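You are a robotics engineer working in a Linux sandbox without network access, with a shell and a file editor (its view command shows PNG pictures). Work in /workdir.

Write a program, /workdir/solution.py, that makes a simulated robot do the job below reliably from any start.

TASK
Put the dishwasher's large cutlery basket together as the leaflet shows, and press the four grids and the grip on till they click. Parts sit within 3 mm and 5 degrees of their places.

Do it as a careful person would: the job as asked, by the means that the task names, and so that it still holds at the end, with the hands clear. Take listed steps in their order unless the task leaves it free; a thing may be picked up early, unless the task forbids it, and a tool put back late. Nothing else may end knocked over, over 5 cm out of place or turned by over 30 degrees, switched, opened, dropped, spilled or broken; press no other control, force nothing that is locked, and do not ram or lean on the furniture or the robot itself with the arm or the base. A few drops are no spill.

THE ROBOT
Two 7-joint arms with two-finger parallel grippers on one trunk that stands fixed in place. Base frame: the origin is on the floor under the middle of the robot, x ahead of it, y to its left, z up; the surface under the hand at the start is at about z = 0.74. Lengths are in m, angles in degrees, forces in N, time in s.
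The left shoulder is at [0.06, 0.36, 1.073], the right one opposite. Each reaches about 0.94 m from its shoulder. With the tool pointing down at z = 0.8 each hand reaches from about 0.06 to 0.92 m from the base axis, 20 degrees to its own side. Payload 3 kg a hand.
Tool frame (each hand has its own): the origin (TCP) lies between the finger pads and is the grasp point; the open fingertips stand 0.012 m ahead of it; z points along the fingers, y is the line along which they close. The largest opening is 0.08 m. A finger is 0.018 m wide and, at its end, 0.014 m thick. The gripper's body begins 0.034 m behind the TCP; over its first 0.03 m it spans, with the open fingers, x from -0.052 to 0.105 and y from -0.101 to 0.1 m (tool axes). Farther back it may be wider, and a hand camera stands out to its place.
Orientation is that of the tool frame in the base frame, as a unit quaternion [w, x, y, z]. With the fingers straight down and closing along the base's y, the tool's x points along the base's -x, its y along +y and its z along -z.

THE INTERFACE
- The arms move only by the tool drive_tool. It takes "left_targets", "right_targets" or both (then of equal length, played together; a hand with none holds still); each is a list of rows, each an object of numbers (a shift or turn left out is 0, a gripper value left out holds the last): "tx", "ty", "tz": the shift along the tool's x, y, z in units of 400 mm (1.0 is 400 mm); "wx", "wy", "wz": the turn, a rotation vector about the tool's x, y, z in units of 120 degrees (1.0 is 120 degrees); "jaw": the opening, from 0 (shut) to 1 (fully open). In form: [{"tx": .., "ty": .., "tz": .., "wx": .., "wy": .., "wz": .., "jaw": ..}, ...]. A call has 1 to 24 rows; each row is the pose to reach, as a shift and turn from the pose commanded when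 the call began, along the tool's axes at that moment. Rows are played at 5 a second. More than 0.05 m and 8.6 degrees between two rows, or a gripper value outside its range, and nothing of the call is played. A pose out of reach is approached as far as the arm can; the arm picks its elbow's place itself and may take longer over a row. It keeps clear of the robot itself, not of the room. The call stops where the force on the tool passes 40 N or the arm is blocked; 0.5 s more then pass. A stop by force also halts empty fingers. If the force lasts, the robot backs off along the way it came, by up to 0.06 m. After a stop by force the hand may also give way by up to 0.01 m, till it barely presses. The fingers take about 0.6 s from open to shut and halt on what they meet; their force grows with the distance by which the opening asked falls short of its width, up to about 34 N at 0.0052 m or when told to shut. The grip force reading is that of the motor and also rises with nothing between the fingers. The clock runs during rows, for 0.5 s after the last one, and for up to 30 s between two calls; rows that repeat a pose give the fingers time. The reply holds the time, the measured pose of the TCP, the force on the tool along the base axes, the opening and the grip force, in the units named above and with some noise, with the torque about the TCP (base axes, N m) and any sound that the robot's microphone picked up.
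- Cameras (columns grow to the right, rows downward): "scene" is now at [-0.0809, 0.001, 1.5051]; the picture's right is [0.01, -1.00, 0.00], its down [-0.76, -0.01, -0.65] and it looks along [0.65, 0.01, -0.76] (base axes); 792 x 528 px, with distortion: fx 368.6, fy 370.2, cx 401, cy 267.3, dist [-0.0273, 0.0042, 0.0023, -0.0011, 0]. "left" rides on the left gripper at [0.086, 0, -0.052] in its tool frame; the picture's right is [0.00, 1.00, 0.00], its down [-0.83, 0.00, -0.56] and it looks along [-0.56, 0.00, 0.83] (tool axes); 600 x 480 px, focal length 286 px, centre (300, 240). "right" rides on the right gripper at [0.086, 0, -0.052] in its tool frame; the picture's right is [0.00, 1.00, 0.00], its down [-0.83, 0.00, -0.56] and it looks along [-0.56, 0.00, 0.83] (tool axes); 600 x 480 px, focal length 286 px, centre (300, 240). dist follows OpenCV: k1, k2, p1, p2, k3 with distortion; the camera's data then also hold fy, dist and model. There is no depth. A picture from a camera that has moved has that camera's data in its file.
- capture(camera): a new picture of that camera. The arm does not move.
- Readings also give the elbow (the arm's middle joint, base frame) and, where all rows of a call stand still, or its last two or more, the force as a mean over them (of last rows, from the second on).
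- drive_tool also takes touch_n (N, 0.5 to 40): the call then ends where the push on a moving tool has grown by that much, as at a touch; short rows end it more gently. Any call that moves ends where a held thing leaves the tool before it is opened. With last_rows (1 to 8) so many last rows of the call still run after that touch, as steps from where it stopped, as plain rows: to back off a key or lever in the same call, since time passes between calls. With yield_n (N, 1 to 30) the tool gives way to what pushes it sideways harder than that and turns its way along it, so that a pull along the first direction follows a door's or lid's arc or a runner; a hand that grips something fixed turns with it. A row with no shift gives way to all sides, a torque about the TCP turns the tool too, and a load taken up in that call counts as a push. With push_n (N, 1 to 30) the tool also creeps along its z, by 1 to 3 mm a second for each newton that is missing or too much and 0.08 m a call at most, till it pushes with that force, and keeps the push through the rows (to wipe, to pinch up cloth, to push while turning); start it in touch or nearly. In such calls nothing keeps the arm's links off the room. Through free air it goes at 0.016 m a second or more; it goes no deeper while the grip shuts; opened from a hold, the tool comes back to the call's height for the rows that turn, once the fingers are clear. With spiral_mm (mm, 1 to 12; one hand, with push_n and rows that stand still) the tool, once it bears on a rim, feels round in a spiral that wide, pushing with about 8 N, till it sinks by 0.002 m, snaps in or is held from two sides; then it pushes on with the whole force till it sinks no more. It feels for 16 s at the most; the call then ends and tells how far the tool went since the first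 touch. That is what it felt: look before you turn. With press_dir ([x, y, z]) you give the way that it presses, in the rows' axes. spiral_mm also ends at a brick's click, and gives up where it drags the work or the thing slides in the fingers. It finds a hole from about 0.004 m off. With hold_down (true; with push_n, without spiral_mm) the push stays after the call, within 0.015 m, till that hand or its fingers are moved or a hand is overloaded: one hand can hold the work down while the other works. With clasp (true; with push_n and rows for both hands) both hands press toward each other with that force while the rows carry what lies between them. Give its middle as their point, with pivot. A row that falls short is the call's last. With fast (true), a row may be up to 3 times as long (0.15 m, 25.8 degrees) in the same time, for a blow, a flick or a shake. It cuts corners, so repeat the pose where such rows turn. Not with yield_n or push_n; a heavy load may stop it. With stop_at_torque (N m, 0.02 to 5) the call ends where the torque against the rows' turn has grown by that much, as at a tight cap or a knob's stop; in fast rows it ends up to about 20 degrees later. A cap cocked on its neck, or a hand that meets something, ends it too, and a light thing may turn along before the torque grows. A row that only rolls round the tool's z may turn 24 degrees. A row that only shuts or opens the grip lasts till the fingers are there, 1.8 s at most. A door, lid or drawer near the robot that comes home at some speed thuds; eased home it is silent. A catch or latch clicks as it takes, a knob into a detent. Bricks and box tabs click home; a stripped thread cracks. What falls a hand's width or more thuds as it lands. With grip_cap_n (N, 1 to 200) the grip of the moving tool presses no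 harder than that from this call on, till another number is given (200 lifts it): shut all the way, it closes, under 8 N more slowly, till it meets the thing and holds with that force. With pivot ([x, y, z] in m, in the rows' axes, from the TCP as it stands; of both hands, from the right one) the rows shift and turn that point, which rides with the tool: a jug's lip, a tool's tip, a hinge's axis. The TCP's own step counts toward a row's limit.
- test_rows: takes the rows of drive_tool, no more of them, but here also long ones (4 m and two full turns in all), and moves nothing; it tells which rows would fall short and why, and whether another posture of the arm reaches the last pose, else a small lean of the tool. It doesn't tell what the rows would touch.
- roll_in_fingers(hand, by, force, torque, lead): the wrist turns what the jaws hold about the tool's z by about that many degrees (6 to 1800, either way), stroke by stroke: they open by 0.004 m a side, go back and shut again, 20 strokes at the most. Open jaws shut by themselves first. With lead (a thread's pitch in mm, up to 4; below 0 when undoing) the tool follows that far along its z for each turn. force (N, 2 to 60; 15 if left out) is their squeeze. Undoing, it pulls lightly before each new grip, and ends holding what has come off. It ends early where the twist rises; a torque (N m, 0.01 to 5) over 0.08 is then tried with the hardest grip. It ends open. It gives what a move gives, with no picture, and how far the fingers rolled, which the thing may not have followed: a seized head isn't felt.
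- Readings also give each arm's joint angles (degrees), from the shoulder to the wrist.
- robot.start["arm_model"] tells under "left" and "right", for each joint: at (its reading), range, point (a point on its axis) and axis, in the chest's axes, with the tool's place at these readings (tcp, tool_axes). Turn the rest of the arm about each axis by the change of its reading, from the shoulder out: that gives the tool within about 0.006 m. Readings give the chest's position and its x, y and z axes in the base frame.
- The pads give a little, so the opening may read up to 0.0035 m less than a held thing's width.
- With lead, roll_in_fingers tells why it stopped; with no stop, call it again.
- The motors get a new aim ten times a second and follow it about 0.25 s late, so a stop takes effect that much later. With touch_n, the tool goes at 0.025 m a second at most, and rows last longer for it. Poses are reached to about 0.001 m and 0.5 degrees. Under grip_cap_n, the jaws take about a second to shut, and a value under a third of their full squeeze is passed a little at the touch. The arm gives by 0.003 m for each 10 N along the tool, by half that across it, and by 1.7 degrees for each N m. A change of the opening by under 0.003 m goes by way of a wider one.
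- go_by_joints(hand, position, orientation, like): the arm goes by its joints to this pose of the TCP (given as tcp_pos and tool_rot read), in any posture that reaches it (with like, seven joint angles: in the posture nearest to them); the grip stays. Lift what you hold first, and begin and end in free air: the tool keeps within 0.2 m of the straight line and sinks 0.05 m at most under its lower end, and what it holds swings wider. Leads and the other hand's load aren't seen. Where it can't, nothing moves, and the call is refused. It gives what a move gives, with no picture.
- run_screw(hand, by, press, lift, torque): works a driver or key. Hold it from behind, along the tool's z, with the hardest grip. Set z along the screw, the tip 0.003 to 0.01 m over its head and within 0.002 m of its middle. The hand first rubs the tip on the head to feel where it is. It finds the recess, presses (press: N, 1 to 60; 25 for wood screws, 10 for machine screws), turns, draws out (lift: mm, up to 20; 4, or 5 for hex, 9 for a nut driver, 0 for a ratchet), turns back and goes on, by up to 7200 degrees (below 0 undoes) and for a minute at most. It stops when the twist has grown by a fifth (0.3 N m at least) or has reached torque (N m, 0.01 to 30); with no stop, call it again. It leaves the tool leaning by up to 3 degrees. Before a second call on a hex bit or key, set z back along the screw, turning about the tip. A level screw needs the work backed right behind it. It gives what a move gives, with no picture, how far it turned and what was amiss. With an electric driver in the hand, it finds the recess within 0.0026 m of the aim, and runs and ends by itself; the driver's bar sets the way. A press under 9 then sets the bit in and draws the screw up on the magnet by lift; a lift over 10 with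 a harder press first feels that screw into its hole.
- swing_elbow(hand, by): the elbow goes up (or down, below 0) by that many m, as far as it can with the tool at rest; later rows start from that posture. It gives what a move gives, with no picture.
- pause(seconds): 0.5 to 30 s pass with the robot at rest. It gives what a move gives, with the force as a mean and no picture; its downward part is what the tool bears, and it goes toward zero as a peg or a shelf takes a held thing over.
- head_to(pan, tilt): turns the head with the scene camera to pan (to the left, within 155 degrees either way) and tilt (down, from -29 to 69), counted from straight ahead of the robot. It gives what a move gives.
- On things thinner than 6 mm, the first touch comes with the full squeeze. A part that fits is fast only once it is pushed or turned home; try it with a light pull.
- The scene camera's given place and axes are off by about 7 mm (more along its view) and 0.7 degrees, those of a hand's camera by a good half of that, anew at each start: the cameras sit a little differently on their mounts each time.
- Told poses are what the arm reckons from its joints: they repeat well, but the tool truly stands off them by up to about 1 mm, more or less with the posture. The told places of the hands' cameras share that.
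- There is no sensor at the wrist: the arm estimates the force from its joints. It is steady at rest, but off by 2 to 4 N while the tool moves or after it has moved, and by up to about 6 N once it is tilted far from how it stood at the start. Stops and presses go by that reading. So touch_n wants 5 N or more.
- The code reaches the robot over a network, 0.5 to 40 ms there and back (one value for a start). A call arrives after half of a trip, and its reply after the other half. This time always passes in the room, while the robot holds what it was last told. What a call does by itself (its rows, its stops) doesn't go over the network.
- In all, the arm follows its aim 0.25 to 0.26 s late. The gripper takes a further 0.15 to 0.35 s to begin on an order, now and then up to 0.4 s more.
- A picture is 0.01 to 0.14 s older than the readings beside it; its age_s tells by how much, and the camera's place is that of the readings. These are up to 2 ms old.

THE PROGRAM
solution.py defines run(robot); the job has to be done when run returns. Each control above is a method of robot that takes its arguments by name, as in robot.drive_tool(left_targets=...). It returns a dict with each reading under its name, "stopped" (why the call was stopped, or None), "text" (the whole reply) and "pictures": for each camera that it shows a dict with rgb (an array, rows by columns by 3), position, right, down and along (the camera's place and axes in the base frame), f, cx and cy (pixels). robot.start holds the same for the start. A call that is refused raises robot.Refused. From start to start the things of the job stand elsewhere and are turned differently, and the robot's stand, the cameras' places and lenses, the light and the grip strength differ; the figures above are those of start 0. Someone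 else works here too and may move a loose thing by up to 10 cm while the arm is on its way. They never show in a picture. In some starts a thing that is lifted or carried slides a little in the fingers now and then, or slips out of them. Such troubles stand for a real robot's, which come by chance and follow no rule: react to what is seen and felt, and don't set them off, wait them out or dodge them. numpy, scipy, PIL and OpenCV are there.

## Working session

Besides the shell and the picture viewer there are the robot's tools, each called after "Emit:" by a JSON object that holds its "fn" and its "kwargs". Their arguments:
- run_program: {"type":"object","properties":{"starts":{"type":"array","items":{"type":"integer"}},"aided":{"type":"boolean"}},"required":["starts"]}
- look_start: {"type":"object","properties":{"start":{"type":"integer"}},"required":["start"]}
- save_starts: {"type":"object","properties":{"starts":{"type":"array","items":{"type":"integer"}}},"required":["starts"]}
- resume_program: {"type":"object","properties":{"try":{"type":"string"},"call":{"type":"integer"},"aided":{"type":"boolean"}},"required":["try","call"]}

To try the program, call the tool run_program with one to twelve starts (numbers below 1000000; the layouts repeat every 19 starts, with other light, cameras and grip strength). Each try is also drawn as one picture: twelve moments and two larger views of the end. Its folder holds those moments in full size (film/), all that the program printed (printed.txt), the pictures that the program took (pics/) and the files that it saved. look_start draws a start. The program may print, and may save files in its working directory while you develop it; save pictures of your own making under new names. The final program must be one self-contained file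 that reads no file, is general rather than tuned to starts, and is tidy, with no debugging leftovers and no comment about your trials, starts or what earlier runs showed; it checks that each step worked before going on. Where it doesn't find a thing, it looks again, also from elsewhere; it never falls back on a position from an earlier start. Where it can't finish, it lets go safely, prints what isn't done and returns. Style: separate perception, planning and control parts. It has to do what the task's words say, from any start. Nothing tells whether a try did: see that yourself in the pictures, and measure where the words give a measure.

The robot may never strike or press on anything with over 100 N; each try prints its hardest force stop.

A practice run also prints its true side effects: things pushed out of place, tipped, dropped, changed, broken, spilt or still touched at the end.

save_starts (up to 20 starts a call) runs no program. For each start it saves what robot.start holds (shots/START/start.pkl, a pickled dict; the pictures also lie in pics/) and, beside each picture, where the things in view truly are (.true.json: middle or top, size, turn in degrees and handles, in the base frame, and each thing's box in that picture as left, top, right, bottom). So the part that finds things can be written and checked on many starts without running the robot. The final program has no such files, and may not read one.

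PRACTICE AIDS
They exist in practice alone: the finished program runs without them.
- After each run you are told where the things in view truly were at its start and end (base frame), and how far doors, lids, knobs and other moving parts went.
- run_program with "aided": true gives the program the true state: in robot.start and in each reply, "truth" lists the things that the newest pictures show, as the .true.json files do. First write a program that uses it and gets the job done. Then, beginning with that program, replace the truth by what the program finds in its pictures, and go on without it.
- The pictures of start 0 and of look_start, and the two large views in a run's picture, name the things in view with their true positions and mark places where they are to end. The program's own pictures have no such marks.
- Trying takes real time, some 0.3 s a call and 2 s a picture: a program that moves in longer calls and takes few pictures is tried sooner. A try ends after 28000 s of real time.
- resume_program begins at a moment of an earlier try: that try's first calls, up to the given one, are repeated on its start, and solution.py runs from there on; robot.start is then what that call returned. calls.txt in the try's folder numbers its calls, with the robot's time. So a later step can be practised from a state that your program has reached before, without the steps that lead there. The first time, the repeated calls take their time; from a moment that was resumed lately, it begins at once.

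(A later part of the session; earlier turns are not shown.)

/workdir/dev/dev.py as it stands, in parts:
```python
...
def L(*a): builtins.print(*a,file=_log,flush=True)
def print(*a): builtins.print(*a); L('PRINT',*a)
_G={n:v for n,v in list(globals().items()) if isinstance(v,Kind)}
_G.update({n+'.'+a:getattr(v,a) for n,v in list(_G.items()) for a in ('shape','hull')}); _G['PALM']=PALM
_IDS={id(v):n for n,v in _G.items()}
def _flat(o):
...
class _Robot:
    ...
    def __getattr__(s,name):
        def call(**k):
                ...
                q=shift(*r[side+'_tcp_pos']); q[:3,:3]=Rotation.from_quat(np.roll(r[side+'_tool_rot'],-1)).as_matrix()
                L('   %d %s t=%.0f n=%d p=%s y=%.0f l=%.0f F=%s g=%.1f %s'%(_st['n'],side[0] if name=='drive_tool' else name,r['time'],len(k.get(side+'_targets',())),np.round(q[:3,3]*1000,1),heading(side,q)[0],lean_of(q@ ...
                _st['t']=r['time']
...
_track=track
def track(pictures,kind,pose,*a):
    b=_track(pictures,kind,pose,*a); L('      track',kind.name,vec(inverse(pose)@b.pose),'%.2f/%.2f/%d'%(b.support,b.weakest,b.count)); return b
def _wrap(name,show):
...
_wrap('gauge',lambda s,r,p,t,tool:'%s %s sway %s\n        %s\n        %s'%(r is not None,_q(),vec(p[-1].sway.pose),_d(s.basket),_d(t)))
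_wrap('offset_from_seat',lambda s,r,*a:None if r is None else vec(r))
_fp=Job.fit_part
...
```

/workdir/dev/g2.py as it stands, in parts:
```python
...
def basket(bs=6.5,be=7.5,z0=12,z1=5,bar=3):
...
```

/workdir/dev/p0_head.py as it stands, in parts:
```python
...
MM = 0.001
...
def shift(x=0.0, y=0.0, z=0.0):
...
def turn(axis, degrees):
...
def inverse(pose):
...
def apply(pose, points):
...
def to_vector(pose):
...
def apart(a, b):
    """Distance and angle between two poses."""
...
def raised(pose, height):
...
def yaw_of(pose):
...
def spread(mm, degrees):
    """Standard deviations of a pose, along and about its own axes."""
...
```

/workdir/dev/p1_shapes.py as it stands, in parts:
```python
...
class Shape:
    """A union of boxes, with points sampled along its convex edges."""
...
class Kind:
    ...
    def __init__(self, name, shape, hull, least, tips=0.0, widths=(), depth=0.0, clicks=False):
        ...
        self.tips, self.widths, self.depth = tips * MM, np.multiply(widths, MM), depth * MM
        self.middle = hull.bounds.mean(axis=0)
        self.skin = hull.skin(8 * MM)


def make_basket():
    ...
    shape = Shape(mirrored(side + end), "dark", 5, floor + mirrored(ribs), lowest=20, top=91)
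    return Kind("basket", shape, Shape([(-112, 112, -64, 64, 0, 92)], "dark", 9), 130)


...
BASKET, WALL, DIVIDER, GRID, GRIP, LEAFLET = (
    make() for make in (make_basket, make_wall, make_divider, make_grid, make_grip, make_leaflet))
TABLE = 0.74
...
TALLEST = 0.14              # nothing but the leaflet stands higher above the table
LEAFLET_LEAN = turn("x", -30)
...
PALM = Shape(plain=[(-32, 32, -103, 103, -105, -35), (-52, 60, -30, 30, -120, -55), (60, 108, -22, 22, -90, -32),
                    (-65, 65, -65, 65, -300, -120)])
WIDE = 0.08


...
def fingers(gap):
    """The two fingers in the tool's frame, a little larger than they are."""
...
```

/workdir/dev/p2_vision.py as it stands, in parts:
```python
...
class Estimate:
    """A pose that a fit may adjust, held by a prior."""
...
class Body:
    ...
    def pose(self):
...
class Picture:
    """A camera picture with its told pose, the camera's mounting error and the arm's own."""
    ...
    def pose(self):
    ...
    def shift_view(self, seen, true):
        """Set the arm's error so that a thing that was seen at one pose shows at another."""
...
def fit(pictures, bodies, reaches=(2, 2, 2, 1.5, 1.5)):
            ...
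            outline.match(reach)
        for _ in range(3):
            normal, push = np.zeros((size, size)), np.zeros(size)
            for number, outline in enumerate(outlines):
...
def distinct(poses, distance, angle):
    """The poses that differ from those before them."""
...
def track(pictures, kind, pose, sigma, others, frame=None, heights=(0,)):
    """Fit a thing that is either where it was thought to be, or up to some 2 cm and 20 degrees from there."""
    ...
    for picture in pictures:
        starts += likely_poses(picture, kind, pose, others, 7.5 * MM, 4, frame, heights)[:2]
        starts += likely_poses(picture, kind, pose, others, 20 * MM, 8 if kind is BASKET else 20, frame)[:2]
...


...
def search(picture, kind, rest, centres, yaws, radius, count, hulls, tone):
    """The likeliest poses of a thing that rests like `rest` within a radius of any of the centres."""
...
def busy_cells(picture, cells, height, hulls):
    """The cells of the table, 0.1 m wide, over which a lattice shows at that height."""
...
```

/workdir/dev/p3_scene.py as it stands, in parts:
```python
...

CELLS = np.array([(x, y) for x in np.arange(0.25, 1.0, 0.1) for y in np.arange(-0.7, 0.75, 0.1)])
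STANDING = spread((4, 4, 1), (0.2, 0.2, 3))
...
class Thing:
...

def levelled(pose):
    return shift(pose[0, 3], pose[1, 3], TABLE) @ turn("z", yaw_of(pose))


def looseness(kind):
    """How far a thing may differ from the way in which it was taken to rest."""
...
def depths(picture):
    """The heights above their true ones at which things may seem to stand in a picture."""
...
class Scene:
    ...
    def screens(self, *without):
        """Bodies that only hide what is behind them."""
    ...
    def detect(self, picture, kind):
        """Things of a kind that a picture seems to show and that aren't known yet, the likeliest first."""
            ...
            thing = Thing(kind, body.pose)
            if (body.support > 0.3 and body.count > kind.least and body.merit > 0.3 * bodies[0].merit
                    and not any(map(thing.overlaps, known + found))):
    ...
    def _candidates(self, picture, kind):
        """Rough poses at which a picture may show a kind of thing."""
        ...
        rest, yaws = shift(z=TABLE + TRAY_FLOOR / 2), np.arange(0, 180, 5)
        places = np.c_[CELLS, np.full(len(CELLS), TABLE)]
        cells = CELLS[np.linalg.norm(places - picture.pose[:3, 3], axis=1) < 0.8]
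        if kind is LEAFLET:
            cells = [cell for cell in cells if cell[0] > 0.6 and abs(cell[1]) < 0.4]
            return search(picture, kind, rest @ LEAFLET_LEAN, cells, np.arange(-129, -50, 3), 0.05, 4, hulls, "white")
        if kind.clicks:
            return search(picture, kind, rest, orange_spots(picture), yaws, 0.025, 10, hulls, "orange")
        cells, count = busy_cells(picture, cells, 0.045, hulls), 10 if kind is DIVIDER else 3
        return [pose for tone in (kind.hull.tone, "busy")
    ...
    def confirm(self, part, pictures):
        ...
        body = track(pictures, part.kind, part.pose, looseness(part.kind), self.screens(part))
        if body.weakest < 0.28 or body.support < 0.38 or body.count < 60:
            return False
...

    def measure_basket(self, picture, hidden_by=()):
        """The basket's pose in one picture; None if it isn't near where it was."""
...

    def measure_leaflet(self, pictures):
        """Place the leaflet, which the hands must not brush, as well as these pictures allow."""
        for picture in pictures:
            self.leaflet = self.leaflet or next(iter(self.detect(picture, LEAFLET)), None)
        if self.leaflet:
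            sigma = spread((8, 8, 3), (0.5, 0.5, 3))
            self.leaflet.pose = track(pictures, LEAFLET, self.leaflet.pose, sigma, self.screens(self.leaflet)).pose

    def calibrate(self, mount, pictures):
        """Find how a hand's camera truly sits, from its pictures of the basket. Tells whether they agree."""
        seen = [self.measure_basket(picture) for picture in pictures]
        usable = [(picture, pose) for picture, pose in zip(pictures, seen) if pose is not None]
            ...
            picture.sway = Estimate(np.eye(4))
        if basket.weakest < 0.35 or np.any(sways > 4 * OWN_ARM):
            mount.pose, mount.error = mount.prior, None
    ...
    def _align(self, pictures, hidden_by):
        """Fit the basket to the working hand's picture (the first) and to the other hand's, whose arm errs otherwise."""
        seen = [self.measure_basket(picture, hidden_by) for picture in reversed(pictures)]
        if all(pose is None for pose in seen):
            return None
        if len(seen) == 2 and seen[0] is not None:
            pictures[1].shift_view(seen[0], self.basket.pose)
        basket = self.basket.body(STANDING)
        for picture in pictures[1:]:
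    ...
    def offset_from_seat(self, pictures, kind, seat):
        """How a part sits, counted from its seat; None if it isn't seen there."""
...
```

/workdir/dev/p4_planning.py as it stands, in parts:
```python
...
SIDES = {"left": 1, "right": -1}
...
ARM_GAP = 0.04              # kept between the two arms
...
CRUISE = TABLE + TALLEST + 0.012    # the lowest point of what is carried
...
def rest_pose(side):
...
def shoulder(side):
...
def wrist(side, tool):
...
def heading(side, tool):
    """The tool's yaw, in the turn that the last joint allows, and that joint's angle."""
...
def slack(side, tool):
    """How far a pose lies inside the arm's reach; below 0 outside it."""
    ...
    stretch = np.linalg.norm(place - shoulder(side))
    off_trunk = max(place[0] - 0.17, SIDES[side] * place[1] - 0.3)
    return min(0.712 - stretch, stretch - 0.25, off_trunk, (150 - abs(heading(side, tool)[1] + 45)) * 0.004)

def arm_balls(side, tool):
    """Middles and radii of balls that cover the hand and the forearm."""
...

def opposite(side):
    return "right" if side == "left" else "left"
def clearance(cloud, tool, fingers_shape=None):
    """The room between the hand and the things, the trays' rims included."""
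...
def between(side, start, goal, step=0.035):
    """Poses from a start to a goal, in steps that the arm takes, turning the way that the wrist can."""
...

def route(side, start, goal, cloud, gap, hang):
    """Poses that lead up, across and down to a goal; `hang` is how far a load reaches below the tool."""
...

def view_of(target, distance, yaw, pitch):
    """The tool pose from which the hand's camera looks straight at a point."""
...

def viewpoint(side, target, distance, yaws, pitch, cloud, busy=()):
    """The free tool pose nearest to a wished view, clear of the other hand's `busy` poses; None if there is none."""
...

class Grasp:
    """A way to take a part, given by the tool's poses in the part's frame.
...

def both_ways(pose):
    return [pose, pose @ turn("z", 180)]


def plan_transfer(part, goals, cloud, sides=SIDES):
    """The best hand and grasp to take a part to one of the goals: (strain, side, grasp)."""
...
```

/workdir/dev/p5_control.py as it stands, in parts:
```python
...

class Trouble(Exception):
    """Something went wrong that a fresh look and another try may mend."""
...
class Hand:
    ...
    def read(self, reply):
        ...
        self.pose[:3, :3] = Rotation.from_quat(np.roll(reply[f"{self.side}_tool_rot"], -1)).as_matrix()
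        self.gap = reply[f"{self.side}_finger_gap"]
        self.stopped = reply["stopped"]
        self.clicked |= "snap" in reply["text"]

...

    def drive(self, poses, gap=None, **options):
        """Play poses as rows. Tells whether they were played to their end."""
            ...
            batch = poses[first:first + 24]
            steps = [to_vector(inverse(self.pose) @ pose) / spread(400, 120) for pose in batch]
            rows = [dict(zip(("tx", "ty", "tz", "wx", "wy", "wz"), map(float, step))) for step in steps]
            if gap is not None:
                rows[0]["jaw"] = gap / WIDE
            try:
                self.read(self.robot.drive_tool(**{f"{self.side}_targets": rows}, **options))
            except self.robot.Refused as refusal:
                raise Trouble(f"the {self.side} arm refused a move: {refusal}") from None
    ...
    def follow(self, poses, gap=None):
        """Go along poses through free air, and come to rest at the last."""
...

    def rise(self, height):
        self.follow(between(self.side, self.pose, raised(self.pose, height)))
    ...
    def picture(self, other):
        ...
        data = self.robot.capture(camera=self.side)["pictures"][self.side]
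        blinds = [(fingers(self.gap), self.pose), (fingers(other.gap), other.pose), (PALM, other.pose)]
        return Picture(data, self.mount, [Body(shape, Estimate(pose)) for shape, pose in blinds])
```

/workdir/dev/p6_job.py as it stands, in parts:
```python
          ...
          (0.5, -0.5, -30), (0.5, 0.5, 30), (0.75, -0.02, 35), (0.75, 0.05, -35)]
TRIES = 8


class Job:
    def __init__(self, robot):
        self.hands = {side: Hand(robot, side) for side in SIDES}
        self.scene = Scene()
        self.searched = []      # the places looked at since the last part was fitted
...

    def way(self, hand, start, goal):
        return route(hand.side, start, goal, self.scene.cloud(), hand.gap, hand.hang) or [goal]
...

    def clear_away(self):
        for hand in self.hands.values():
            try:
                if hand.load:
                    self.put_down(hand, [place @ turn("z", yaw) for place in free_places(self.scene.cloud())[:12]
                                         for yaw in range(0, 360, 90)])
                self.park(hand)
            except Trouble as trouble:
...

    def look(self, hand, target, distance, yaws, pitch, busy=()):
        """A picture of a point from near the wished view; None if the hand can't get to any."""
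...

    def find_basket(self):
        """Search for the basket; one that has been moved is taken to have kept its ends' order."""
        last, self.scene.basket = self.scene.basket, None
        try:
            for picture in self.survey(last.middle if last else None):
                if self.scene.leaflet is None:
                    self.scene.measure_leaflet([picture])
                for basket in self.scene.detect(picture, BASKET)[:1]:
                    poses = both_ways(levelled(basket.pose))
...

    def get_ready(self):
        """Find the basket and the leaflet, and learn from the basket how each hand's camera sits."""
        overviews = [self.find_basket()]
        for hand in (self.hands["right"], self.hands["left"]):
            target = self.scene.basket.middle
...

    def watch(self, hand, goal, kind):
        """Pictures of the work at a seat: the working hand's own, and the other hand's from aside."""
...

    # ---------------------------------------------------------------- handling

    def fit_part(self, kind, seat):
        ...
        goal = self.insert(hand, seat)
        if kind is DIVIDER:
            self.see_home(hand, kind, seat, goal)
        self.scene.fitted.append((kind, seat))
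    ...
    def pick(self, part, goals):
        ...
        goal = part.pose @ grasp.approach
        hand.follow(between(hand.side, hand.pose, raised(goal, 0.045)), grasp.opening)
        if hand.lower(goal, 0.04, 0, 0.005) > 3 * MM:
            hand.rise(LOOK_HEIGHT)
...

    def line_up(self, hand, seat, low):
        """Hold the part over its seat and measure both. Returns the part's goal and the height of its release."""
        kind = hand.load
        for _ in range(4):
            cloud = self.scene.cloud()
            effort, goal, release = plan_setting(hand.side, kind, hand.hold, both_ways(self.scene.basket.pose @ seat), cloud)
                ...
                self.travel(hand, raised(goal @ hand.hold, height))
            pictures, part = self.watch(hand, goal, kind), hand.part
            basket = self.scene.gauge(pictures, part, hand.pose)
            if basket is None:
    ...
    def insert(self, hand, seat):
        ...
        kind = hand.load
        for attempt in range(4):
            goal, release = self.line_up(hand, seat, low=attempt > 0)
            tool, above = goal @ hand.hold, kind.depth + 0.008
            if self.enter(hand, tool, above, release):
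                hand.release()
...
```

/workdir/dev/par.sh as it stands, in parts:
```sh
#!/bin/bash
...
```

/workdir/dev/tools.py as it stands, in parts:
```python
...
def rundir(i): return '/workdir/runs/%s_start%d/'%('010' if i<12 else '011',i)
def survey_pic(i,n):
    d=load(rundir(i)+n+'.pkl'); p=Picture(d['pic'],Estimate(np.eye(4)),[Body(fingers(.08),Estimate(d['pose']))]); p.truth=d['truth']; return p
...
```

View /workdir/pics/b1.png

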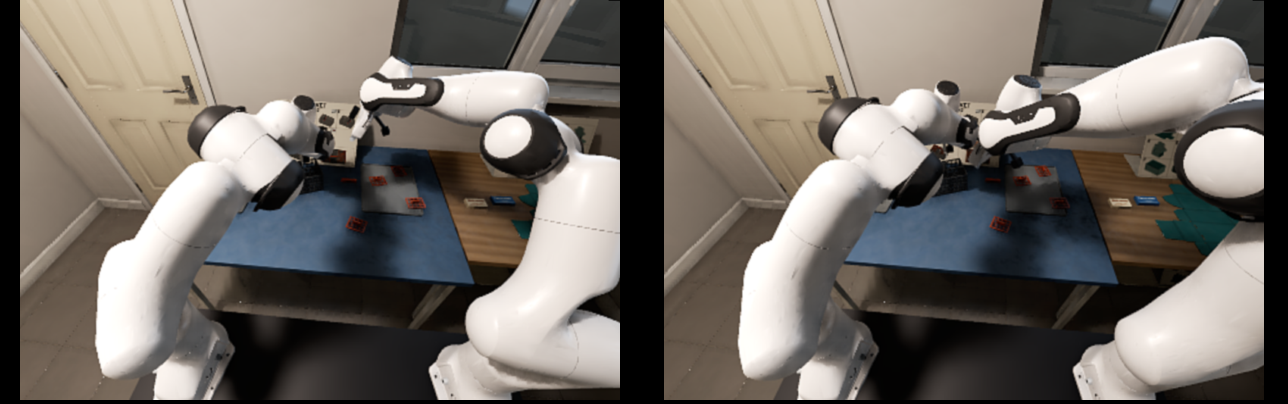

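```bash
cd /workdir/dev; python3 - <<'E'
s=open('p1_shapes.py').read()
s=s.replace('''WIDE = 0.08
''','''KNUCKLES = Shape(plain=[(-34, 34, -103, 103, -60, -33)])      # what the hand's own camera sees of the palm
WIDE = 0.08
''')
open('p1_shapes.py','w').write(s)

s=open('p2_vision.py').read()
s=s.replace("7.5 * MM, 4, frame, heights)[:2]","7.5 * MM, 4, frame, heights)[:3]")
open('p2_vision.py','w').write(s)

s=open('p3_scene.py').read()
a=s.index('    def measure_leaflet'); b=s.index('    def calibrate')
s=s[:a]+'''    def measure_leaflet(self, pictures):
        """Place the leaflet, which the hands must not brush, as well as these pictures allow."""
        sigma = spread((8, 8, 3), (0.5, 0.5, 3))
        starts = [self.leaflet] if self.leaflet else self.detect(pictures[0], LEAFLET)[:1]
        for start in starts:
            body = track(pictures, LEAFLET, start.pose, sigma, self.screens(self.leaflet))
            self.leaflet = Thing(LEAFLET, body.pose if body.support > 0.4 else start.pose)

'''+s[b:]
s=s.replace('''        places = np.c_[CELLS, np.full(len(CELLS), TABLE)]
        cells = CELLS[np.linalg.norm(places - picture.pose[:3, 3], axis=1) < 0.8]
        if kind is LEAFLET:
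            cells = [cell for cell in cells if cell[0] > 0.6 and abs(cell[1]) < 0.4]
            return search(picture, kind, rest @ LEAFLET_LEAN, cells, np.arange(-129, -50, 3), 0.05, 4, hulls, "white")
''','''        if kind is LEAFLET:
            cells = [cell for cell in CELLS if cell[0] > 0.7 and abs(cell[1]) < 0.4]
            return search(picture, kind, rest @ LEAFLET_LEAN, cells, np.arange(-114, -65, 3), 0.05, 6, hulls, "white")
''')
s=s.replace('''        cells, count = busy_cells(picture, cells,''','''        cells = CELLS[np.linalg.norm(np.c_[CELLS, np.full(len(CELLS), TABLE)] - picture.pose[:3, 3], axis=1) < 0.8]
        cells, count = busy_cells(picture, cells,''')
s=s.replace("np.arange(0.25, 1.0, 0.1)","np.arange(0.35, 1.0, 0.1)")
open('p3_scene.py','w').write(s)

s=open('p4_planning.py').read()
s=s.replace("off_trunk = max(place[0] - 0.17, SIDES[side] * place[1] - 0.3)","off_trunk = place[0] - 0.17")
a=s.index('def arm_balls'); b=s.index('def opposite')
s=s[:a]+'''def arm_balls(side, tool, elbow=None):
    """Middles and radii of balls that cover the hand and the forearm; an unknown elbow is taken to be up."""
    start, end = shoulder(side), wrist(side, tool)
    if elbow is None:
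        span = np.linalg.norm(end - start)
        along = (end - start) / span
        up = np.array([0, 0, 1]) - along * along[2]
        ahead = (span ** 2 + 0.327 ** 2 - 0.393 ** 2) / (2 * span)
        elbow = start + along * ahead + up / np.linalg.norm(up) * np.sqrt(max(0.327 ** 2 - ahead ** 2, 0))
    hand = np.array([(0, 30, -10, 35), (0, -30, -10, 35), (0, 65, -70, 55), (0, -65, -70, 55), (0, 0, -70, 55),
                     (85, 0, -55, 35), (0, 0, -145, 65), (0, 0, -225, 70)]) * MM
    return np.c_[np.r_[apply(tool, hand[:, :3]), np.linspace(end, elbow, 6)], np.r_[hand[:, 3], [0.075] * 6]]


def arm_gap(side, tools, balls):
    """The least room between an arm at some tool poses and the other arm's balls."""
    mine = np.concatenate([arm_balls(side, tool) for tool in tools])[:, None]
    return np.min(np.linalg.norm(mine[..., :3] - balls[:, :3], axis=2) - mine[..., 3] - balls[:, 3])


'''+s[b:]
a=s.index('def route('); b=s.index('def view_of')
s=s[:a]+'''def routes(side, start, goal, cloud, gap, hang):
    """Ways that lead up, across and down to a goal, clear of the things, the most direct first.

    `hang` is how far a load reaches below the tool.
    """
    def lifted(pose, height, pull=0.0):
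        inward = (shoulder(side) - pose[:3, 3]) * (1, 1, 0)
        return shift(*inward / np.linalg.norm(inward) * pull) @ raised(pose, max(0, height - pose[2, 3]))

    def room(poses):
        return min(min(clearance(cloud, pose, shape), slack(side, pose) + 0.02) for pose in poses)

    shape, cruise = fingers(gap), CRUISE + (hang or 0.04)
    ways = [[lifted(start, height), lifted(start, height, pull), lifted(goal, height, pull), lifted(goal, height)]
            for pull in (0, 0.08, 0.16) for height in (cruise, cruise + 0.07)]
    ways.append([lifted(start, cruise), lifted(start, cruise, 0.08), rest_pose(side), lifted(goal, cruise)])
    if not hang and np.linalg.norm((goal - start)[:2, 3]) < 0.12:
        ways.insert(0, [])
    enough, tried = min(0.02, room([start, goal]) - 2 * MM), []
    for way in ways:
        poses = [start]
        for stop in way + [goal]:
            if np.abs(stop - poses[-1]).max() > 1e-4 or len(poses) == 1 and stop is goal:
                poses += between(side, poses[-1], stop)
        if not any(np.array_equal(poses, other) for _, other in tried):
            tried.append((room(poses), poses))
            if tried[-1][0] >= enough:
                yield poses[1:]
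    for space, poses in sorted(tried, key=lambda each: -each[0]):
        if min(enough - 0.005, 0.004) < space < enough:
            yield poses[1:]


'''+s[b:]
a=s.index('def viewpoint('); b=s.index('class Grasp')
s=s[:a]+'''def viewpoints(side, target, distance, yaws, pitch, cloud, balls=None):
    """Free tool poses that differ from each other, those nearest to a wished view first, clear of an arm's balls."""
    def cost(view):
        off = min(abs((view[1] - yaw + 180) % 360 - 180) for yaw in yaws)
        return (off / 25) ** 2 + ((view[0] - distance) / 0.05) ** 2 + ((view[2] - pitch) / 15) ** 2

    views = itertools.product(distance + np.arange(-0.04, 0.21, 0.04), np.arange(-180, 180, 10), range(0, 36, 5))
    shape, given = fingers(WIDE), []
    for view in sorted(views, key=cost):
        tool = view_of(target, *view)
        if (tool[2, 3] > TABLE + TALLEST + 0.04 and slack(side, tool) > 0.005 and abs(heading(side, tool)[1]) < 110
                and all(apart(tool, other)[0] > 0.06 for other in given)
                and (balls is None or arm_gap(side, [tool], balls) > ARM_GAP + 0.02)
                and clearance(cloud, tool, shape) > 0.04):
            given.append(tool)
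            yield tool


'''+s[b:]
open('p4_planning.py','w').write(s)

s=open('p5_control.py').read()
s=s.replace('''        self.gap = reply[f"{self.side}_finger_gap"]
''','''        self.gap = reply[f"{self.side}_finger_gap"]
        self.elbow = np.array(reply[f"{self.side}_elbow"])
''')
s=s.replace('''    def drive(self, poses, gap=None, **options):''','''    def balls(self, *poses):
        """The room that the arm takes up now, and at some poses nearby."""
        return np.concatenate([arm_balls(self.side, pose, self.elbow) for pose in (self.pose, *poses)])

    def rows(self, poses, gap=None):
        steps = [to_vector(inverse(self.pose) @ pose) / spread(400, 120) for pose in poses]
        rows = [dict(zip(("tx", "ty", "tz", "wx", "wy", "wz"), map(float, step))) for step in steps]
        if gap is not None:
            rows[0]["jaw"] = gap / WIDE
        return {f"{self.side}_targets": rows}

    def can_follow(self, poses):
        """Ask the robot whether the arm gets through some poses."""
        try:
            return "fall short" not in self.robot.test_rows(**self.rows(poses[::-1 - len(poses) // 24][::-1]))["text"]
        except self.robot.Refused:
            return False

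    def drive(self, poses, gap=None, **options):''')
s=s.replace('''            steps = [to_vector(inverse(self.pose) @ pose) / spread(400, 120) for pose in batch]
            rows = [dict(zip(("tx", "ty", "tz", "wx", "wy", "wz"), map(float, step))) for step in steps]
            if gap is not None:
                rows[0]["jaw"] = gap / WIDE
            try:
                self.read(self.robot.drive_tool(**{f"{self.side}_targets": rows}, **options))
''','''            try:
                self.read(self.robot.drive_tool(**self.rows(batch, gap), **options))
''')
s=s.replace('''    def rise(self, height):''','''    def unwind(self):
        """Go to rest by the joints, which also gets the arm out of a posture in which it is stuck."""
        goal = rest_pose(self.side)
        turned = np.roll(Rotation.from_matrix(goal[:3, :3]).as_quat(), 1)
        try:
            self.read(self.robot.go_by_joints(hand=self.side, position=goal[:3, 3].tolist(), orientation=turned.tolist(),
                                              like=REST_JOINTS[self.side]))
        except self.robot.Refused as refusal:
            raise Trouble(f"the {self.side} arm can't get back to rest: {refusal}") from None

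    def rise(self, height):''')
s=s.replace("blinds = [(fingers(self.gap), self.pose), (fingers","blinds = [(fingers(self.gap), self.pose), (KNUCKLES, self.pose), (fingers")
s=s.replace('''class Trouble(Exception):''','''REST_JOINTS = {"left": [-25, -35, 0, 145, 0, 70, -10], "right": [25, -35, 0, 145, 0, 70, -10]}


class Trouble(Exception):''')
open('p5_control.py','w').write(s)

s=open('p6_job.py').read()
a=s.index('    def way(self'); b=s.index('    def clear_away')
s=s[:a]+'''    def gets_through(self, hand, poses):
        balls = self.other(hand).balls()
        enough = min(ARM_GAP, arm_gap(hand.side, [hand.pose], balls) - 0.01)
        return arm_gap(hand.side, poses, balls) > enough and hand.can_follow(poses)

    def find_way(self, hand, goal, tries=7):
        ways = routes(hand.side, hand.pose, goal, self.scene.cloud(), hand.gap, hand.hang)
        return next((poses for poses in itertools.islice(ways, tries) if self.gets_through(hand, poses)), None)

    def park(self, hand):
        if apart(hand.pose, rest_pose(hand.side))[0] > 0.02:
            poses = self.find_way(hand, rest_pose(hand.side))
            if poses:
                hand.follow(poses)
            else:
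                hand.drive(between(hand.side, hand.pose, raised(hand.pose, max(1.1 - hand.pose[2, 3], 0.01))))
                hand.unwind()

    def make_room(self, hand, goal):
        """Send the other hand away if it stands in the straight way to a goal."""
        if not self.gets_through(hand, between(hand.side, hand.pose, goal)):
            self.park(self.other(hand))

    def reach(self, hand, goal, gap=None):
        """Take a hand over the things to a pose; the other one makes room if it is empty. Tells whether it went."""
        other = self.other(hand)
        poses = self.find_way(hand, goal, 7 if other.load else 2)
        if not poses and not other.load:
            self.park(other)
            poses = self.find_way(hand, goal)
        if poses:
            hand.follow(poses, gap)
        return bool(poses)

    def travel(self, hand, goal, gap=None):
        if not self.reach(hand, goal, gap):
            self.park(hand)
            if not self.reach(hand, goal, gap):
                raise Trouble(f"the {hand.side} hand finds no way")

'''+s[b:]
a=s.index('    def look(self'); b=s.index('    def survey')
s=s[:a]+'''    def look(self, hand, target, distance, yaws, pitch, balls=None):
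        """A picture of a point from near the wished view; None if the hand can't get to any."""
        if balls is None and self.other(hand).load:
            balls = self.other(hand).balls()
        for view in itertools.islice(viewpoints(hand.side, target, distance, yaws, pitch, self.scene.cloud(), balls), 6):
            there = np.all(np.less(apart(view, hand.pose), (0.015, 4))) and hand.gap > WIDE - 0.005
            if there or self.reach(hand, view, WIDE):
                return self.picture(hand)
        return None

'''+s[b:]
s=s.replace('''        overviews = [self.find_basket()]
''','''        for hand in self.hands.values():
            self.park(hand)
        self.scene.leaflet = None
        self.scene.measure_leaflet([Picture(self.robot.capture(camera="scene")["pictures"]["scene"], Estimate(np.eye(4)))])
        overviews = [self.find_basket()]
''')
s=s.replace('''                if self.scene.leaflet is None:
                    self.scene.measure_leaflet([picture])
''','')
s=s.replace('''        self.hands = {side: Hand(robot, side) for side in SIDES}
''','''        self.robot = robot
        self.hands = {side: Hand(robot, side) for side in SIDES}
''')
a=s.index('    def watch(self'); b=s.index('    # ---------------------------------------------------------------- handling')
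s=s[:a]+'''    def watch(self, hand, goal, kind, attempt=0):
        """Pictures of the work at a seat: the working hand's own, and the other hand's, from anew at each attempt."""
        balls = hand.balls(raised(goal @ hand.hold, kind.depth), goal @ hand.hold)
        angle = (60, 40, 75)[attempt % 3] if kind is DIVIDER else (50, 70, 30)[attempt % 3]
        yaws = yaw_of(goal) + np.array([angle, 180 - angle, -angle, angle - 180])
        aside = self.look(self.other(hand), raised(goal, kind.depth + 0.02)[:3, 3], 0.34, yaws, 25, balls)
        return [picture for picture in (self.picture(hand), aside) if picture]

'''+s[b:]
s=s.replace('''        if kind is DIVIDER:
            self.see_home''','''        if not kind.clicks:
            self.see_home''')
s=s.replace('''        hand.follow(between(hand.side, hand.pose, raised(goal, 0.045)), grasp.opening)
''','''        self.make_room(hand, goal)
        hand.follow(between(hand.side, hand.pose, raised(goal, 0.045)), grasp.opening)
''')
s=s.replace('''    def line_up(self, hand, seat, low):''','''    def line_up(self, hand, seat, attempt):''')
s=s.replace('''        kind = hand.load
        for _ in range(4):
            cloud = self.scene.cloud()''','''        kind, low = hand.load, attempt > 0
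        for failures in range(4):
            cloud = self.scene.cloud()''')
s=s.replace('''            pictures, part = self.watch(hand, goal, kind), hand.part
''','''            pictures, part = self.watch(hand, goal, kind, attempt + failures // 2), hand.part
''')
s=s.replace('''        for attempt in range(4):
            goal, release = self.line_up(hand, seat, low=attempt > 0)
            tool, above = goal @ hand.hold, kind.depth + 0.008
''','''        for attempt, nudge in enumerate(NUDGES * (0.6 if kind.clicks else 1.0)):
            goal, release = self.line_up(hand, seat, attempt)
            tool, above = goal @ shift(*nudge) @ hand.hold, kind.depth + 0.008
            self.make_room(hand, raised(tool, release))
''')
s=s.replace('''TRIES = 8
''','''NUDGES = np.array([(0, 0), (0, 0), (2.5, 0), (-2.5, 0), (0, 2), (0, -2)]) * MM      # for a part that won't go in
TRIES = 8
''')
s=s.replace('''        for _ in range(3):
            offset = self.scene.offset_from_seat(self.watch(hand, goal, kind), kind, seat)''','''        for attempt in range(3):
            offset = self.scene.offset_from_seat(self.watch(hand, goal, kind, attempt), kind, seat)''')
open('p6_job.py','w').write(s)

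s=open('dev.py').read()
s=s.replace("_G['PALM']=PALM","_G['PALM']=PALM; _G['KNUCKLES']=KNUCKLES")
s=s.replace("""            else:
                side=""","""            elif name=='test_rows':
                if 'fall short' in r['text']: L('   %d test'%_st['n'],r['text'][:170])
            else:
                side=""")
s=s.replace("*[e[:150] for e in extra])","*[e[:150] for e in extra],*([r[side+'_joint angles']] if apart(q,rest_pose(side))[0]<.01 else []))")
s=s.replace("_wrap('offset_from_seat'","_wrap('measure_leaflet',lambda s,r,p:s.leaflet and _d(s.leaflet))\n_wrap('offset_from_seat'")
open('dev.py','w').write(s)
E
cat > t_leaf.py <<'E'
from tools import *
for i in map(int,sys.argv[1:]):
    s=load('/workdir/shots/%d/start.pkl'%i); S=Scene(); t=time.time()
    p=Picture(s['pictures']['scene'],Estimate(np.eye(4))); S.measure_leaflet([p]); tp=load('/workdir/dev/leaf/leaf%d.pkl'%i)
    print(i,S.leaflet and vec(inverse(tp)@S.leaflet.pose),'%.0fs'%(time.time()-t))
E
./par.sh t_leaf.py; ./par.sh t_det.py
```

```text
0 [-6.9   3.61  1.59  0.47  0.27 -0.55] 5s
1 [ -7.58  -8.84 -18.07  -0.62   0.39   1.04] 5s
2 [21.88 -5.22 -3.68 -0.05  0.21 -0.4 ] 5s
3 [-10.86  25.98  15.86   0.77  -0.23   0.05] 4s
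4 [10.31  1.65 -9.15  0.3   0.28  0.74] 4s
5 [  2.2  -17.79 -14.86  -0.45  -0.34   0.09] 4s
6 [ 1.21 -7.65 -1.65  0.05 -0.31  0.64] 4s
7 [  6.51   3.83 -17.64  -1.09   0.4    3.86] 4s
8 [-2.34 -3.94 -9.77 -0.06  0.01  0.24] 4s
9 [-16.17  -1.62   1.88   0.62  -0.1    0.77] 4s
10 [ -4.86 -17.56   7.03   0.65  -0.2    0.68] 5s
11 [-9.66 -3.74 -3.52  0.15 -0.51  1.05] 6s
12 [-28.22   5.17   4.88   0.54   0.21   1.8 ] 6s
13 [-13.59  -3.67 -11.5    0.01  -0.56   0.42] 4s
14 [-11.13   5.64  10.05   1.55   1.04   0.1 ] 4s
15 [26.77  0.08  1.21  1.07  0.04 -1.04] 4s
16 [-15.94  10.18   4.27  -0.14   0.57   3.68] 4s
17 [ 1.37  0.49  7.37  1.06 -0.19 -0.06] 4s
18 [-4.91  2.15  9.83  0.12 -0.64  0.27] 4s
0 29s leaf: 100/81 X58/60 bask: 89/1138 wall: 50/448 divi: 79/394 81/334 70/295 82/232 grid: 100/388 100/204 99/202 grip: X91/125 X74/101
1 31s leaf: 100/86 X63/71 bask: 89/1185 wall: 67/591 divi: 86/329 75/374 95/268 74/274 grid: 99/383 100/204 100/159 100/147 grip: X88/121
2 29s leaf: 86/79 bask: 74/432 wall: 52/347 divi: 86/358 80/297 79/298 78/273 X47/202 grid: 98/382 99/336 97/239 grip: X100/136 X61/83
3 28s leaf: 97/90 bask: 84/837 wall: 62/522 divi: 76/313 76/312 79/233 76/223 X55/203 grid: 99/299 100/204 100/204 100/204 grip: 96/131 X73/58
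4 32s leaf: X81/73 X54/58 bask: 66/398 wall: 62/437 divi: 82/375 90/321 81/284 75/273 X59/252 grid: 97/376 100/204 97/198 grip: 100/136 X68/68
5 34s leaf: 100/87 X56/61 bask: 87/1189 wall: 72/597 divi: 86/339 87/295 78/289 91/248 X70/244 grid: 100/204 100/204 100/204 100/204 grip: 95/87
6 29s leaf: 100/110 bask: 88/826 wall: 79/702 divi: 82/295 74/290 84/238 82/225 X70/255 grid: 99/383 99/279 100/204 98/157 grip: 96/131
7 28s leaf: 94/89 bask: 78/775 wall: 71/611 divi: 78/333 77/307 83/246 X59/224 61/181 grid: 100/296 100/204 100/204 100/114 grip: 100/125
8 29s leaf: 87/80 X56/54 bask: 72/352 wall: 81/637 divi: 94/256 76/288 78/271 81/211 X53/177 grid: 98/375 98/297 99/202 100/114 grip: 92/106
9 30s leaf: 100/80 X63/55 bask: 80/651 wall: 69/529 divi: 68/283 78/234 73/215 X54/255 X59/213 grid: 100/204 99/202 97/144 99/116 grip: 100/114
10 29s leaf: 74/73 X48/51 bask: 51/257 wall: 78/583 divi: 78/320 83/246 83/244 73/247 X68/257 grid: 91/320 89/303 84/226 grip: 94/129 X86/118
11 33s leaf: 100/85 X57/65 bask: 78/988 wall: 73/638 divi: 93/346 81/372 96/293 79/323 X52/191 grid: 95/366 97/333 95/195 100/147 grip: X88/96
12 30s leaf: 88/60 X70/48 bask: 58/155 wall: 74/472 divi: 83/346 81/295 84/232 70/258 X53/217 grid: 99/300 100/204 100/118 grip: 93/127 X95/111
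13 33s leaf: 96/86 X64/47 bask: 87/850 wall: 77/595 divi: 82/344 85/318 85/253 X71/245 68/252 grid: 99/276 100/204 100/204 100/147 grip: 100/91
14 33s leaf: 100/75 X83/56 bask: 68/468 wall: 63/497 divi: 84/249 77/238 67/259 69/190 X60/215 grid: 97/255 100/204 100/204 100/204 grip: 99/125
15 32s leaf: 100/79 X67/57 bask: 82/612 X78/280 wall: 75/591 divi: 80/335 83/249 75/220 X53/204 X64/135 grid: 100/258 100/228 100/204 grip: 96/131
16 33s leaf: X100/87 bask: 90/1091 wall: 66/483 divi: 85/256 82/213 X76/227 63/239 X57/258 grid: 98/378 94/224 100/204 99/158 grip: 93/127
17 35s leaf: 98/78 X65/55 bask: 71/856 wall: 63/417 divi: 84/336 78/316 79/295 74/259 X58/239 grid: 95/252 89/230 97/176 98/157 grip: 91/125
18 30s leaf: 100/85 bask: 91/1074 wall: 83/727 divi: 95/309 90/297 73/343 76/305 grid: 100/330 100/204 100/204 100/147 grip: 94/128
```

```bash
cd /workdir/dev; cat > t_conf.py <<'E'
from tools import *
rng=np.random.default_rng(0)
for run in sys.argv[1:]:
  for f in sorted(glob.glob('/workdir/runs/%s/s*_confirm*.pkl'%run)):
    _,S,part,pics=snap(f); p0=part.pose
    if part.kind is GRID and rng.random()<.6: continue
    b=track(pics,part.kind,p0,looseness(part.kind),S.screens(part)); out='%.2f/%.2f/%d |'%(b.support,b.weakest,b.count)
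    for k in range(2):
        a=rng.uniform(0,6.3); r=rng.uniform(.035,.08); q=shift(r*np.cos(a),r*np.sin(a))@p0
        c=track(pics,part.kind,q,looseness(part.kind),S.screens(part)); out+=' %.2f/%.2f/%d@%.0f'%(c.support,c.weakest,c.count,apart(c.pose,b.pose)[0]*1000)
    print(f[-19:-12],part.kind.name[-7:],len(pics),out,flush=True)
E
export OMP_NUM_THREADS=1 OPENBLAS_NUM_THREADS=1
(python3 t_conf.py 014_start1 > /tmp/a.txt 2>&1 & python3 t_conf.py 013_start0 014_start12  >/tmp/b.txt 2>&1; wait); sort -k2,3 /tmp/a.txt /tmp/b.txt
```

```text
12/s046 divider 1 0.77/0.77/357 | 0.30/0.30/121@50 0.45/0.45/193@16
t0/s114 divider 1 0.56/0.56/275 | 0.20/0.20/78@63 0.18/0.18/51@92
t0/s132 divider 1 0.58/0.58/286 | 0.08/0.08/29@90 0.22/0.22/24@77
t0/s151 divider 1 0.60/0.60/295 | 0.35/0.35/101@55 0.26/0.26/14@92
t0/s169 divider 1 0.57/0.57/268 | 0.14/0.14/62@43 0.24/0.24/100@76
t1/s052 divider 1 0.67/0.67/306 | 0.29/0.29/139@64 0.28/0.28/67@40
t1/s072 divider 1 0.69/0.69/344 | 0.27/0.27/64@29 0.14/0.14/60@68
t1/s111 divider 1 0.69/0.69/339 | 0.21/0.21/89@63 0.26/0.26/113@30
t1/s130 divider 1 0.67/0.67/309 | 0.32/0.32/97@28 0.33/0.33/159@22
12/s048 divider 2 0.82/0.78/487 | 0.19/0.17/179@71 0.31/0.27/262@88
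t0/s116 divider 2 0.63/0.45/549 | 0.29/0.04/185@15 0.14/0.11/109@84
t0/s134 divider 2 0.55/0.46/417 | 0.11/0.10/72@84 0.16/0.04/130@42
t0/s153 divider 2 0.55/0.28/506 | 0.16/0.05/136@83 0.31/0.24/128@42
t0/s171 divider 2 0.57/0.34/494 | 0.17/0.10/153@72 0.15/0.09/139@73
t1/s054 divider 2 0.56/0.51/520 | 0.29/0.09/195@22 0.28/0.25/185@64
t1/s074 divider 2 0.66/0.44/630 | 0.30/0.29/191@40 0.38/0.35/225@24
t1/s113 divider 2 0.82/0.68/782 | 0.17/0.14/127@81 0.24/0.07/120@32
t1/s132 divider 2 0.67/0.66/388 | 0.14/0.13/82@86 0.19/0.16/96@60
t0/s211 grid 1 0.96/0.96/353 | 0.40/0.40/149@36 0.40/0.40/146@33
t0/s229 grid 1 0.97/0.97/355 | 0.27/0.27/103@52 0.14/0.14/50@58
t0/s246 grid 1 0.95/0.95/357 | 0.24/0.24/88@32 0.14/0.14/52@57
t0/s194 grid 2 0.90/0.90/685 | 0.27/0.22/192@85 0.40/0.40/308@33
t0/s213 grid 2 0.94/0.92/701 | 0.24/0.21/181@50 0.27/0.24/199@41
t1/s199 grid 2 0.97/0.95/723 | 0.40/0.38/294@34 0.58/0.56/436@17
t1/s235 grid 2 0.87/0.79/659 | 0.49/0.48/371@18 0.37/0.34/284@34
t0/s264 grip 1 0.99/0.99/134 | 0.08/0.08/11@39 0.48/0.48/65@13
t1/s272 grip 1 0.88/0.88/120 | 0.47/0.47/14@93 0.21/0.21/28@58
t1/s286 grip 1 0.97/0.97/132 | 0.21/0.21/28@53 0.45/0.45/53@36
t0/s266 grip 2 0.93/0.92/238 | 0.54/0.52/143@26 0.45/0.41/117@35
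t1/s274 grip 2 0.90/0.89/236 | 0.55/0.29/142@4 0.11/0.00/27@78
t1/s288 grip 2 0.92/0.90/234 | 0.03/0.02/9@82 0.46/0.46/122@32
12/s027 le wall 1 0.70/0.70/463 | 0.25/0.25/216@54 0.48/0.48/216@72
12/s029 le wall 2 0.68/0.56/527 | 0.24/0.17/266@64 0.29/0.29/252@61
t0/s027 le wall 1 0.61/0.61/352 | 0.28/0.28/106@39 0.24/0.24/162@41
t0/s029 le wall 2 0.64/0.60/480 | 0.18/0.07/153@64 0.22/0.22/158@77
t0/s033 le wall 1 0.57/0.57/325 | 0.25/0.25/79@76 0.37/0.37/192@13
t0/s035 le wall 2 0.62/0.58/464 | 0.27/0.24/167@22 0.40/0.31/279@22
t0/s043 le wall 1 0.59/0.59/332 | 0.23/0.23/134@55 0.31/0.31/205@36
t0/s045 le wall 2 0.65/0.58/478 | 0.26/0.24/199@61 0.25/0.21/169@62
t0/s053 le wall 1 0.59/0.59/332 | 0.32/0.32/107@28 0.28/0.28/218@95
t0/s055 le wall 2 0.62/0.57/453 | 0.23/0.19/138@64 0.30/0.28/169@53
t0/s059 le wall 1 0.59/0.59/337 | 0.21/0.21/168@75 0.34/0.34/125@31
t0/s061 le wall 2 0.64/0.59/485 | 0.23/0.23/170@61 0.19/0.17/298@70
t0/s065 le wall 1 0.49/0.49/284 | 0.35/0.35/116@31 0.23/0.23/90@51
t0/s067 le wall 2 0.58/0.58/421 | 0.19/0.18/135@75 0.31/0.25/249@56
t0/s071 le wall 1 0.54/0.54/305 | 0.20/0.20/179@86 0.33/0.33/156@51
t0/s073 le wall 2 0.62/0.58/456 | 0.24/0.18/140@42 0.41/0.32/348@36
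t0/s081 le wall 1 0.56/0.56/322 | 0.30/0.30/94@79 0.38/0.38/252@27
t0/s083 le wall 2 0.61/0.53/463 | 0.27/0.23/182@29 0.22/0.21/175@61
t1/s024 le wall 1 0.69/0.69/448 | 0.31/0.31/119@41 0.28/0.28/178@18
t1/s026 le wall 2 0.62/0.26/479 | 0.20/0.19/207@52 0.27/0.21/218@70
t1/s032 le wall 1 0.67/0.67/436 | 0.36/0.36/155@54 0.45/0.45/302@18
t1/s034 le wall 2 0.66/0.57/504 | 0.31/0.19/239@10 0.43/0.41/335@28
```

```bash
cd /workdir/dev; python3 - <<'E'
s=open('p3_scene.py').read()
a=s.index('    def measure_basket'); b=s.index('    def measure_leaflet')
s=s[:a]+'''    def measure_basket(self, picture, hidden_by=(), anywhere=False):
        """The basket's pose in one picture, near where it was or also anywhere; None if it isn't seen.

        One that has been moved is taken to have kept the order of its ends.
        """
        def fitted_near(pose):
            self.basket = Thing(BASKET, min(both_ways(pose), key=lambda way: apart(way, last.pose)[1]) if last else pose)
            others = [*self.screens(self.basket), *hidden_by]
            return track([picture], BASKET, self.basket.pose, looseness(BASKET), others, heights=depths(picture))

        last = self.basket
        bodies = [fitted_near(last.pose)] if last else []
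        if anywhere and not any(body.support > 0.68 for body in bodies):
            self.basket = None
            roughs = [levelled(pose) for pose in self._candidates(picture, BASKET)
                      if not last or apart(pose, last.pose)[0] < 0.2]
            bodies += [body for body in map(fitted_near, distinct(roughs, 0.015, 6))
                       if body.support > 0.55 and body.count > BASKET.least and not (last and body.merit < 1.2 * bodies[0].merit)]
        body = max(bodies, key=lambda each: each.merit, default=None)
        if body is None or body.support < 0.5 or body.count < 100:
            self.basket = last
            return None
        self.basket = Thing(BASKET, levelled(body.pose))
        return body.pose

'''+s[b:]
s=s.replace('''        seen = [self.measure_basket(picture, hidden_by) for picture in reversed(pictures)]
        if all(pose is None for pose in seen):
            return None
        if len(seen) == 2 and seen[0] is not None:
            pictures[1].shift_view(seen[0], self.basket.pose)
''','''        seen = [self.measure_basket(picture, hidden_by, picture is pictures[-1]) for picture in reversed(pictures)]
        if all(pose is None for pose in seen):
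            return None
        if len(seen) == 2 and seen[0] is not None:
            if np.any(np.greater(apart(seen[0], self.basket.pose), (0.007, 2.5))):
                return None
            pictures[1].shift_view(seen[0], self.basket.pose)
''')
s=s.replace("body.support > 0.3 and body.count > kind.least","body.support > kind.sure and body.count > kind.least")
s=s.replace("if body.weakest < 0.28 or body.support < 0.38 or body.count < 60:","if body.weakest < 0.5 * part.kind.sure or body.support < part.kind.sure or body.count < 60:")
s=s.replace('''def levelled(pose):''','''def both_ways(pose):
    return [pose, pose @ turn("z", 180)]


def levelled(pose):''')
s=s.replace("seen = [self.measure_basket(picture) for picture in pictures]","seen = [self.measure_basket(picture, anywhere=picture is pictures[0]) for picture in pictures]")
s=s.replace("if basket.weakest < 0.35 or","if basket.weakest < 0.45 or")
open('p3_scene.py','w').write(s)
s=open('p4_planning.py').read()
s=s.replace('''def both_ways(pose):
    return [pose, pose @ turn("z", 180)]


''','')
open('p4_planning.py','w').write(s)
s=open('p1_shapes.py').read()
s=s.replace('''        self.middle = hull.bounds.mean(axis=0)
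''','''        self.sure = 0.7 if shape.tone == "orange" else 0.45     # the share of its edges that a picture must bear out
        self.middle = hull.bounds.mean(axis=0)
''')
s=s.replace('"dark", 9), 130)','"dark", 9), 250)')
open('p1_shapes.py','w').write(s)
s=open('p6_job.py').read()
a=s.index('    def find_basket'); b=s.index('    def get_ready')
s=s[:a]+'''    def find_basket(self):
        """Search for the basket. Returns the picture that shows it."""
        for picture in self.survey(self.scene.basket.middle if self.scene.basket else None):
            if self.scene.measure_basket(picture, anywhere=True) is not None:
                return picture
        raise Trouble("the basket isn't to be seen")

'''+s[b:]
s=s.replace("        self.scene.leaflet = None\n","        self.scene.leaflet = self.scene.basket = None\n")
open('p6_job.py','w').write(s)
s=open('dev.py').read()
s=s.replace("_wrap('offset_from_seat'","""_mb=Scene.measure_basket
def _measure_basket(s,p,*a,**k):
    if s.basket is None: pickle.dump(_flat(['measure_basket',s,p]),open('s%03d_measure_basket.pkl'%_st['n'],'wb'))
    return _mb(s,p,*a,**k)
Scene.measure_basket=_measure_basket
_wrap('offset_from_seat'""")
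s=s.replace("def track(pictures,kind,pose,*a):\n    b=_track(pictures,kind,pose,*a);","def track(pictures,kind,pose,*a,**k):\n    b=_track(pictures,kind,pose,*a,**k);")
open('dev.py','w').write(s)
E
cat > t_bask.py <<'E'
from tools import *
_t=track; R=[]
def track(*a,**k):
    b=_t(*a,**k); R.append(b); return b
import tools; tools.track=track
for i in map(int,sys.argv[1:]):
    S=Scene(); S.leaflet=Thing(LEAFLET,load('/workdir/dev/leaf/leaf%d.pkl'%i)); tp=true_poses(truths(i),BASKET)[0]; R.clear(); t=time.time()
    r=S.measure_basket(survey_pic(i,'r1'),anywhere=True)
    print(i,'%.0fs'%(time.time()-t),r is not None and np.round(1000*(r-tp)[:3,3]),' '.join('%d/%d@%.0f'%(b.support*100,b.count,1000*apart(b.pose,tp)[0]) for b in R))
E
./par.sh t_bask.py
```

```text
0 13s [6. 0. 2.] 89/1136@6 18/22@508 35/39@313 69/888@23 48/46@610
1 14s [4. 0. 6.] 89/1186@7 31/24@576 38/36@515 34/200@279 43/183@338
2 15s [10.  1.  9.] 75/439@13 45/245@40 45/170@85 69/77@475 28/117@292
3 15s [1. 2. 2.] 84/843@3 49/58@415 49/47@352 85/51@349 33/216@308
4 14s [-4. -1. -1.] 32/42@351 65/400@4 22/33@368 35/106@330
5 19s [-3. -3. -1.] 31/27@574 87/1190@4 64/864@5 65/824@46 87/1190@4
6 14s [13. 10. -8.] 77/1005@18 49/563@31 53/22@614 58/146@554 33/18@624
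7 10s [ 5. -5.  4.] 80/789@8 40/29@598 35/147@459 91/45@408
8 13s [-6.  2.  9.] 71/348@11 59/29@362 35/205@21 51/90@356 48/60@324
9 14s [-3. -1. -2.] 79/652@4 50/450@26 38/46@471 36/109@276 38/114@289
10 11s False 51/258@5 21/13@389 44/232@21 50/15@588 41/16@598
11 17s [ 2. -4.  6.] 77/986@7 45/634@13 33/474@44 41/317@54
12 12s False 62/190@16 23/35@572 15/34@456 56/167@49 47/55@742
13 17s [-5. -2.  2.] 87/853@6 44/80@449 28/32@497 87/851@5 27/45@563
14 17s [ 2.  3. -6.] 69/471@7 43/58@717 49/85@271 27/258@417 39/293@270
15 14s [-8. -1.  6.] 83/614@10 31/56@450 70/495@4 49/26@331
16 16s [-6.  3.  4.] 18/8@578 90/1096@8 23/20@555 59/753@11
17 17s [-2.  2. -0.] 45/44@691 72/881@2 35/458@43 33/377@67 42/520@8
18 13s [ 1. -3.  3.] 91/1076@4 23/16@562 45/73@520 80/55@383 73/831@12
```

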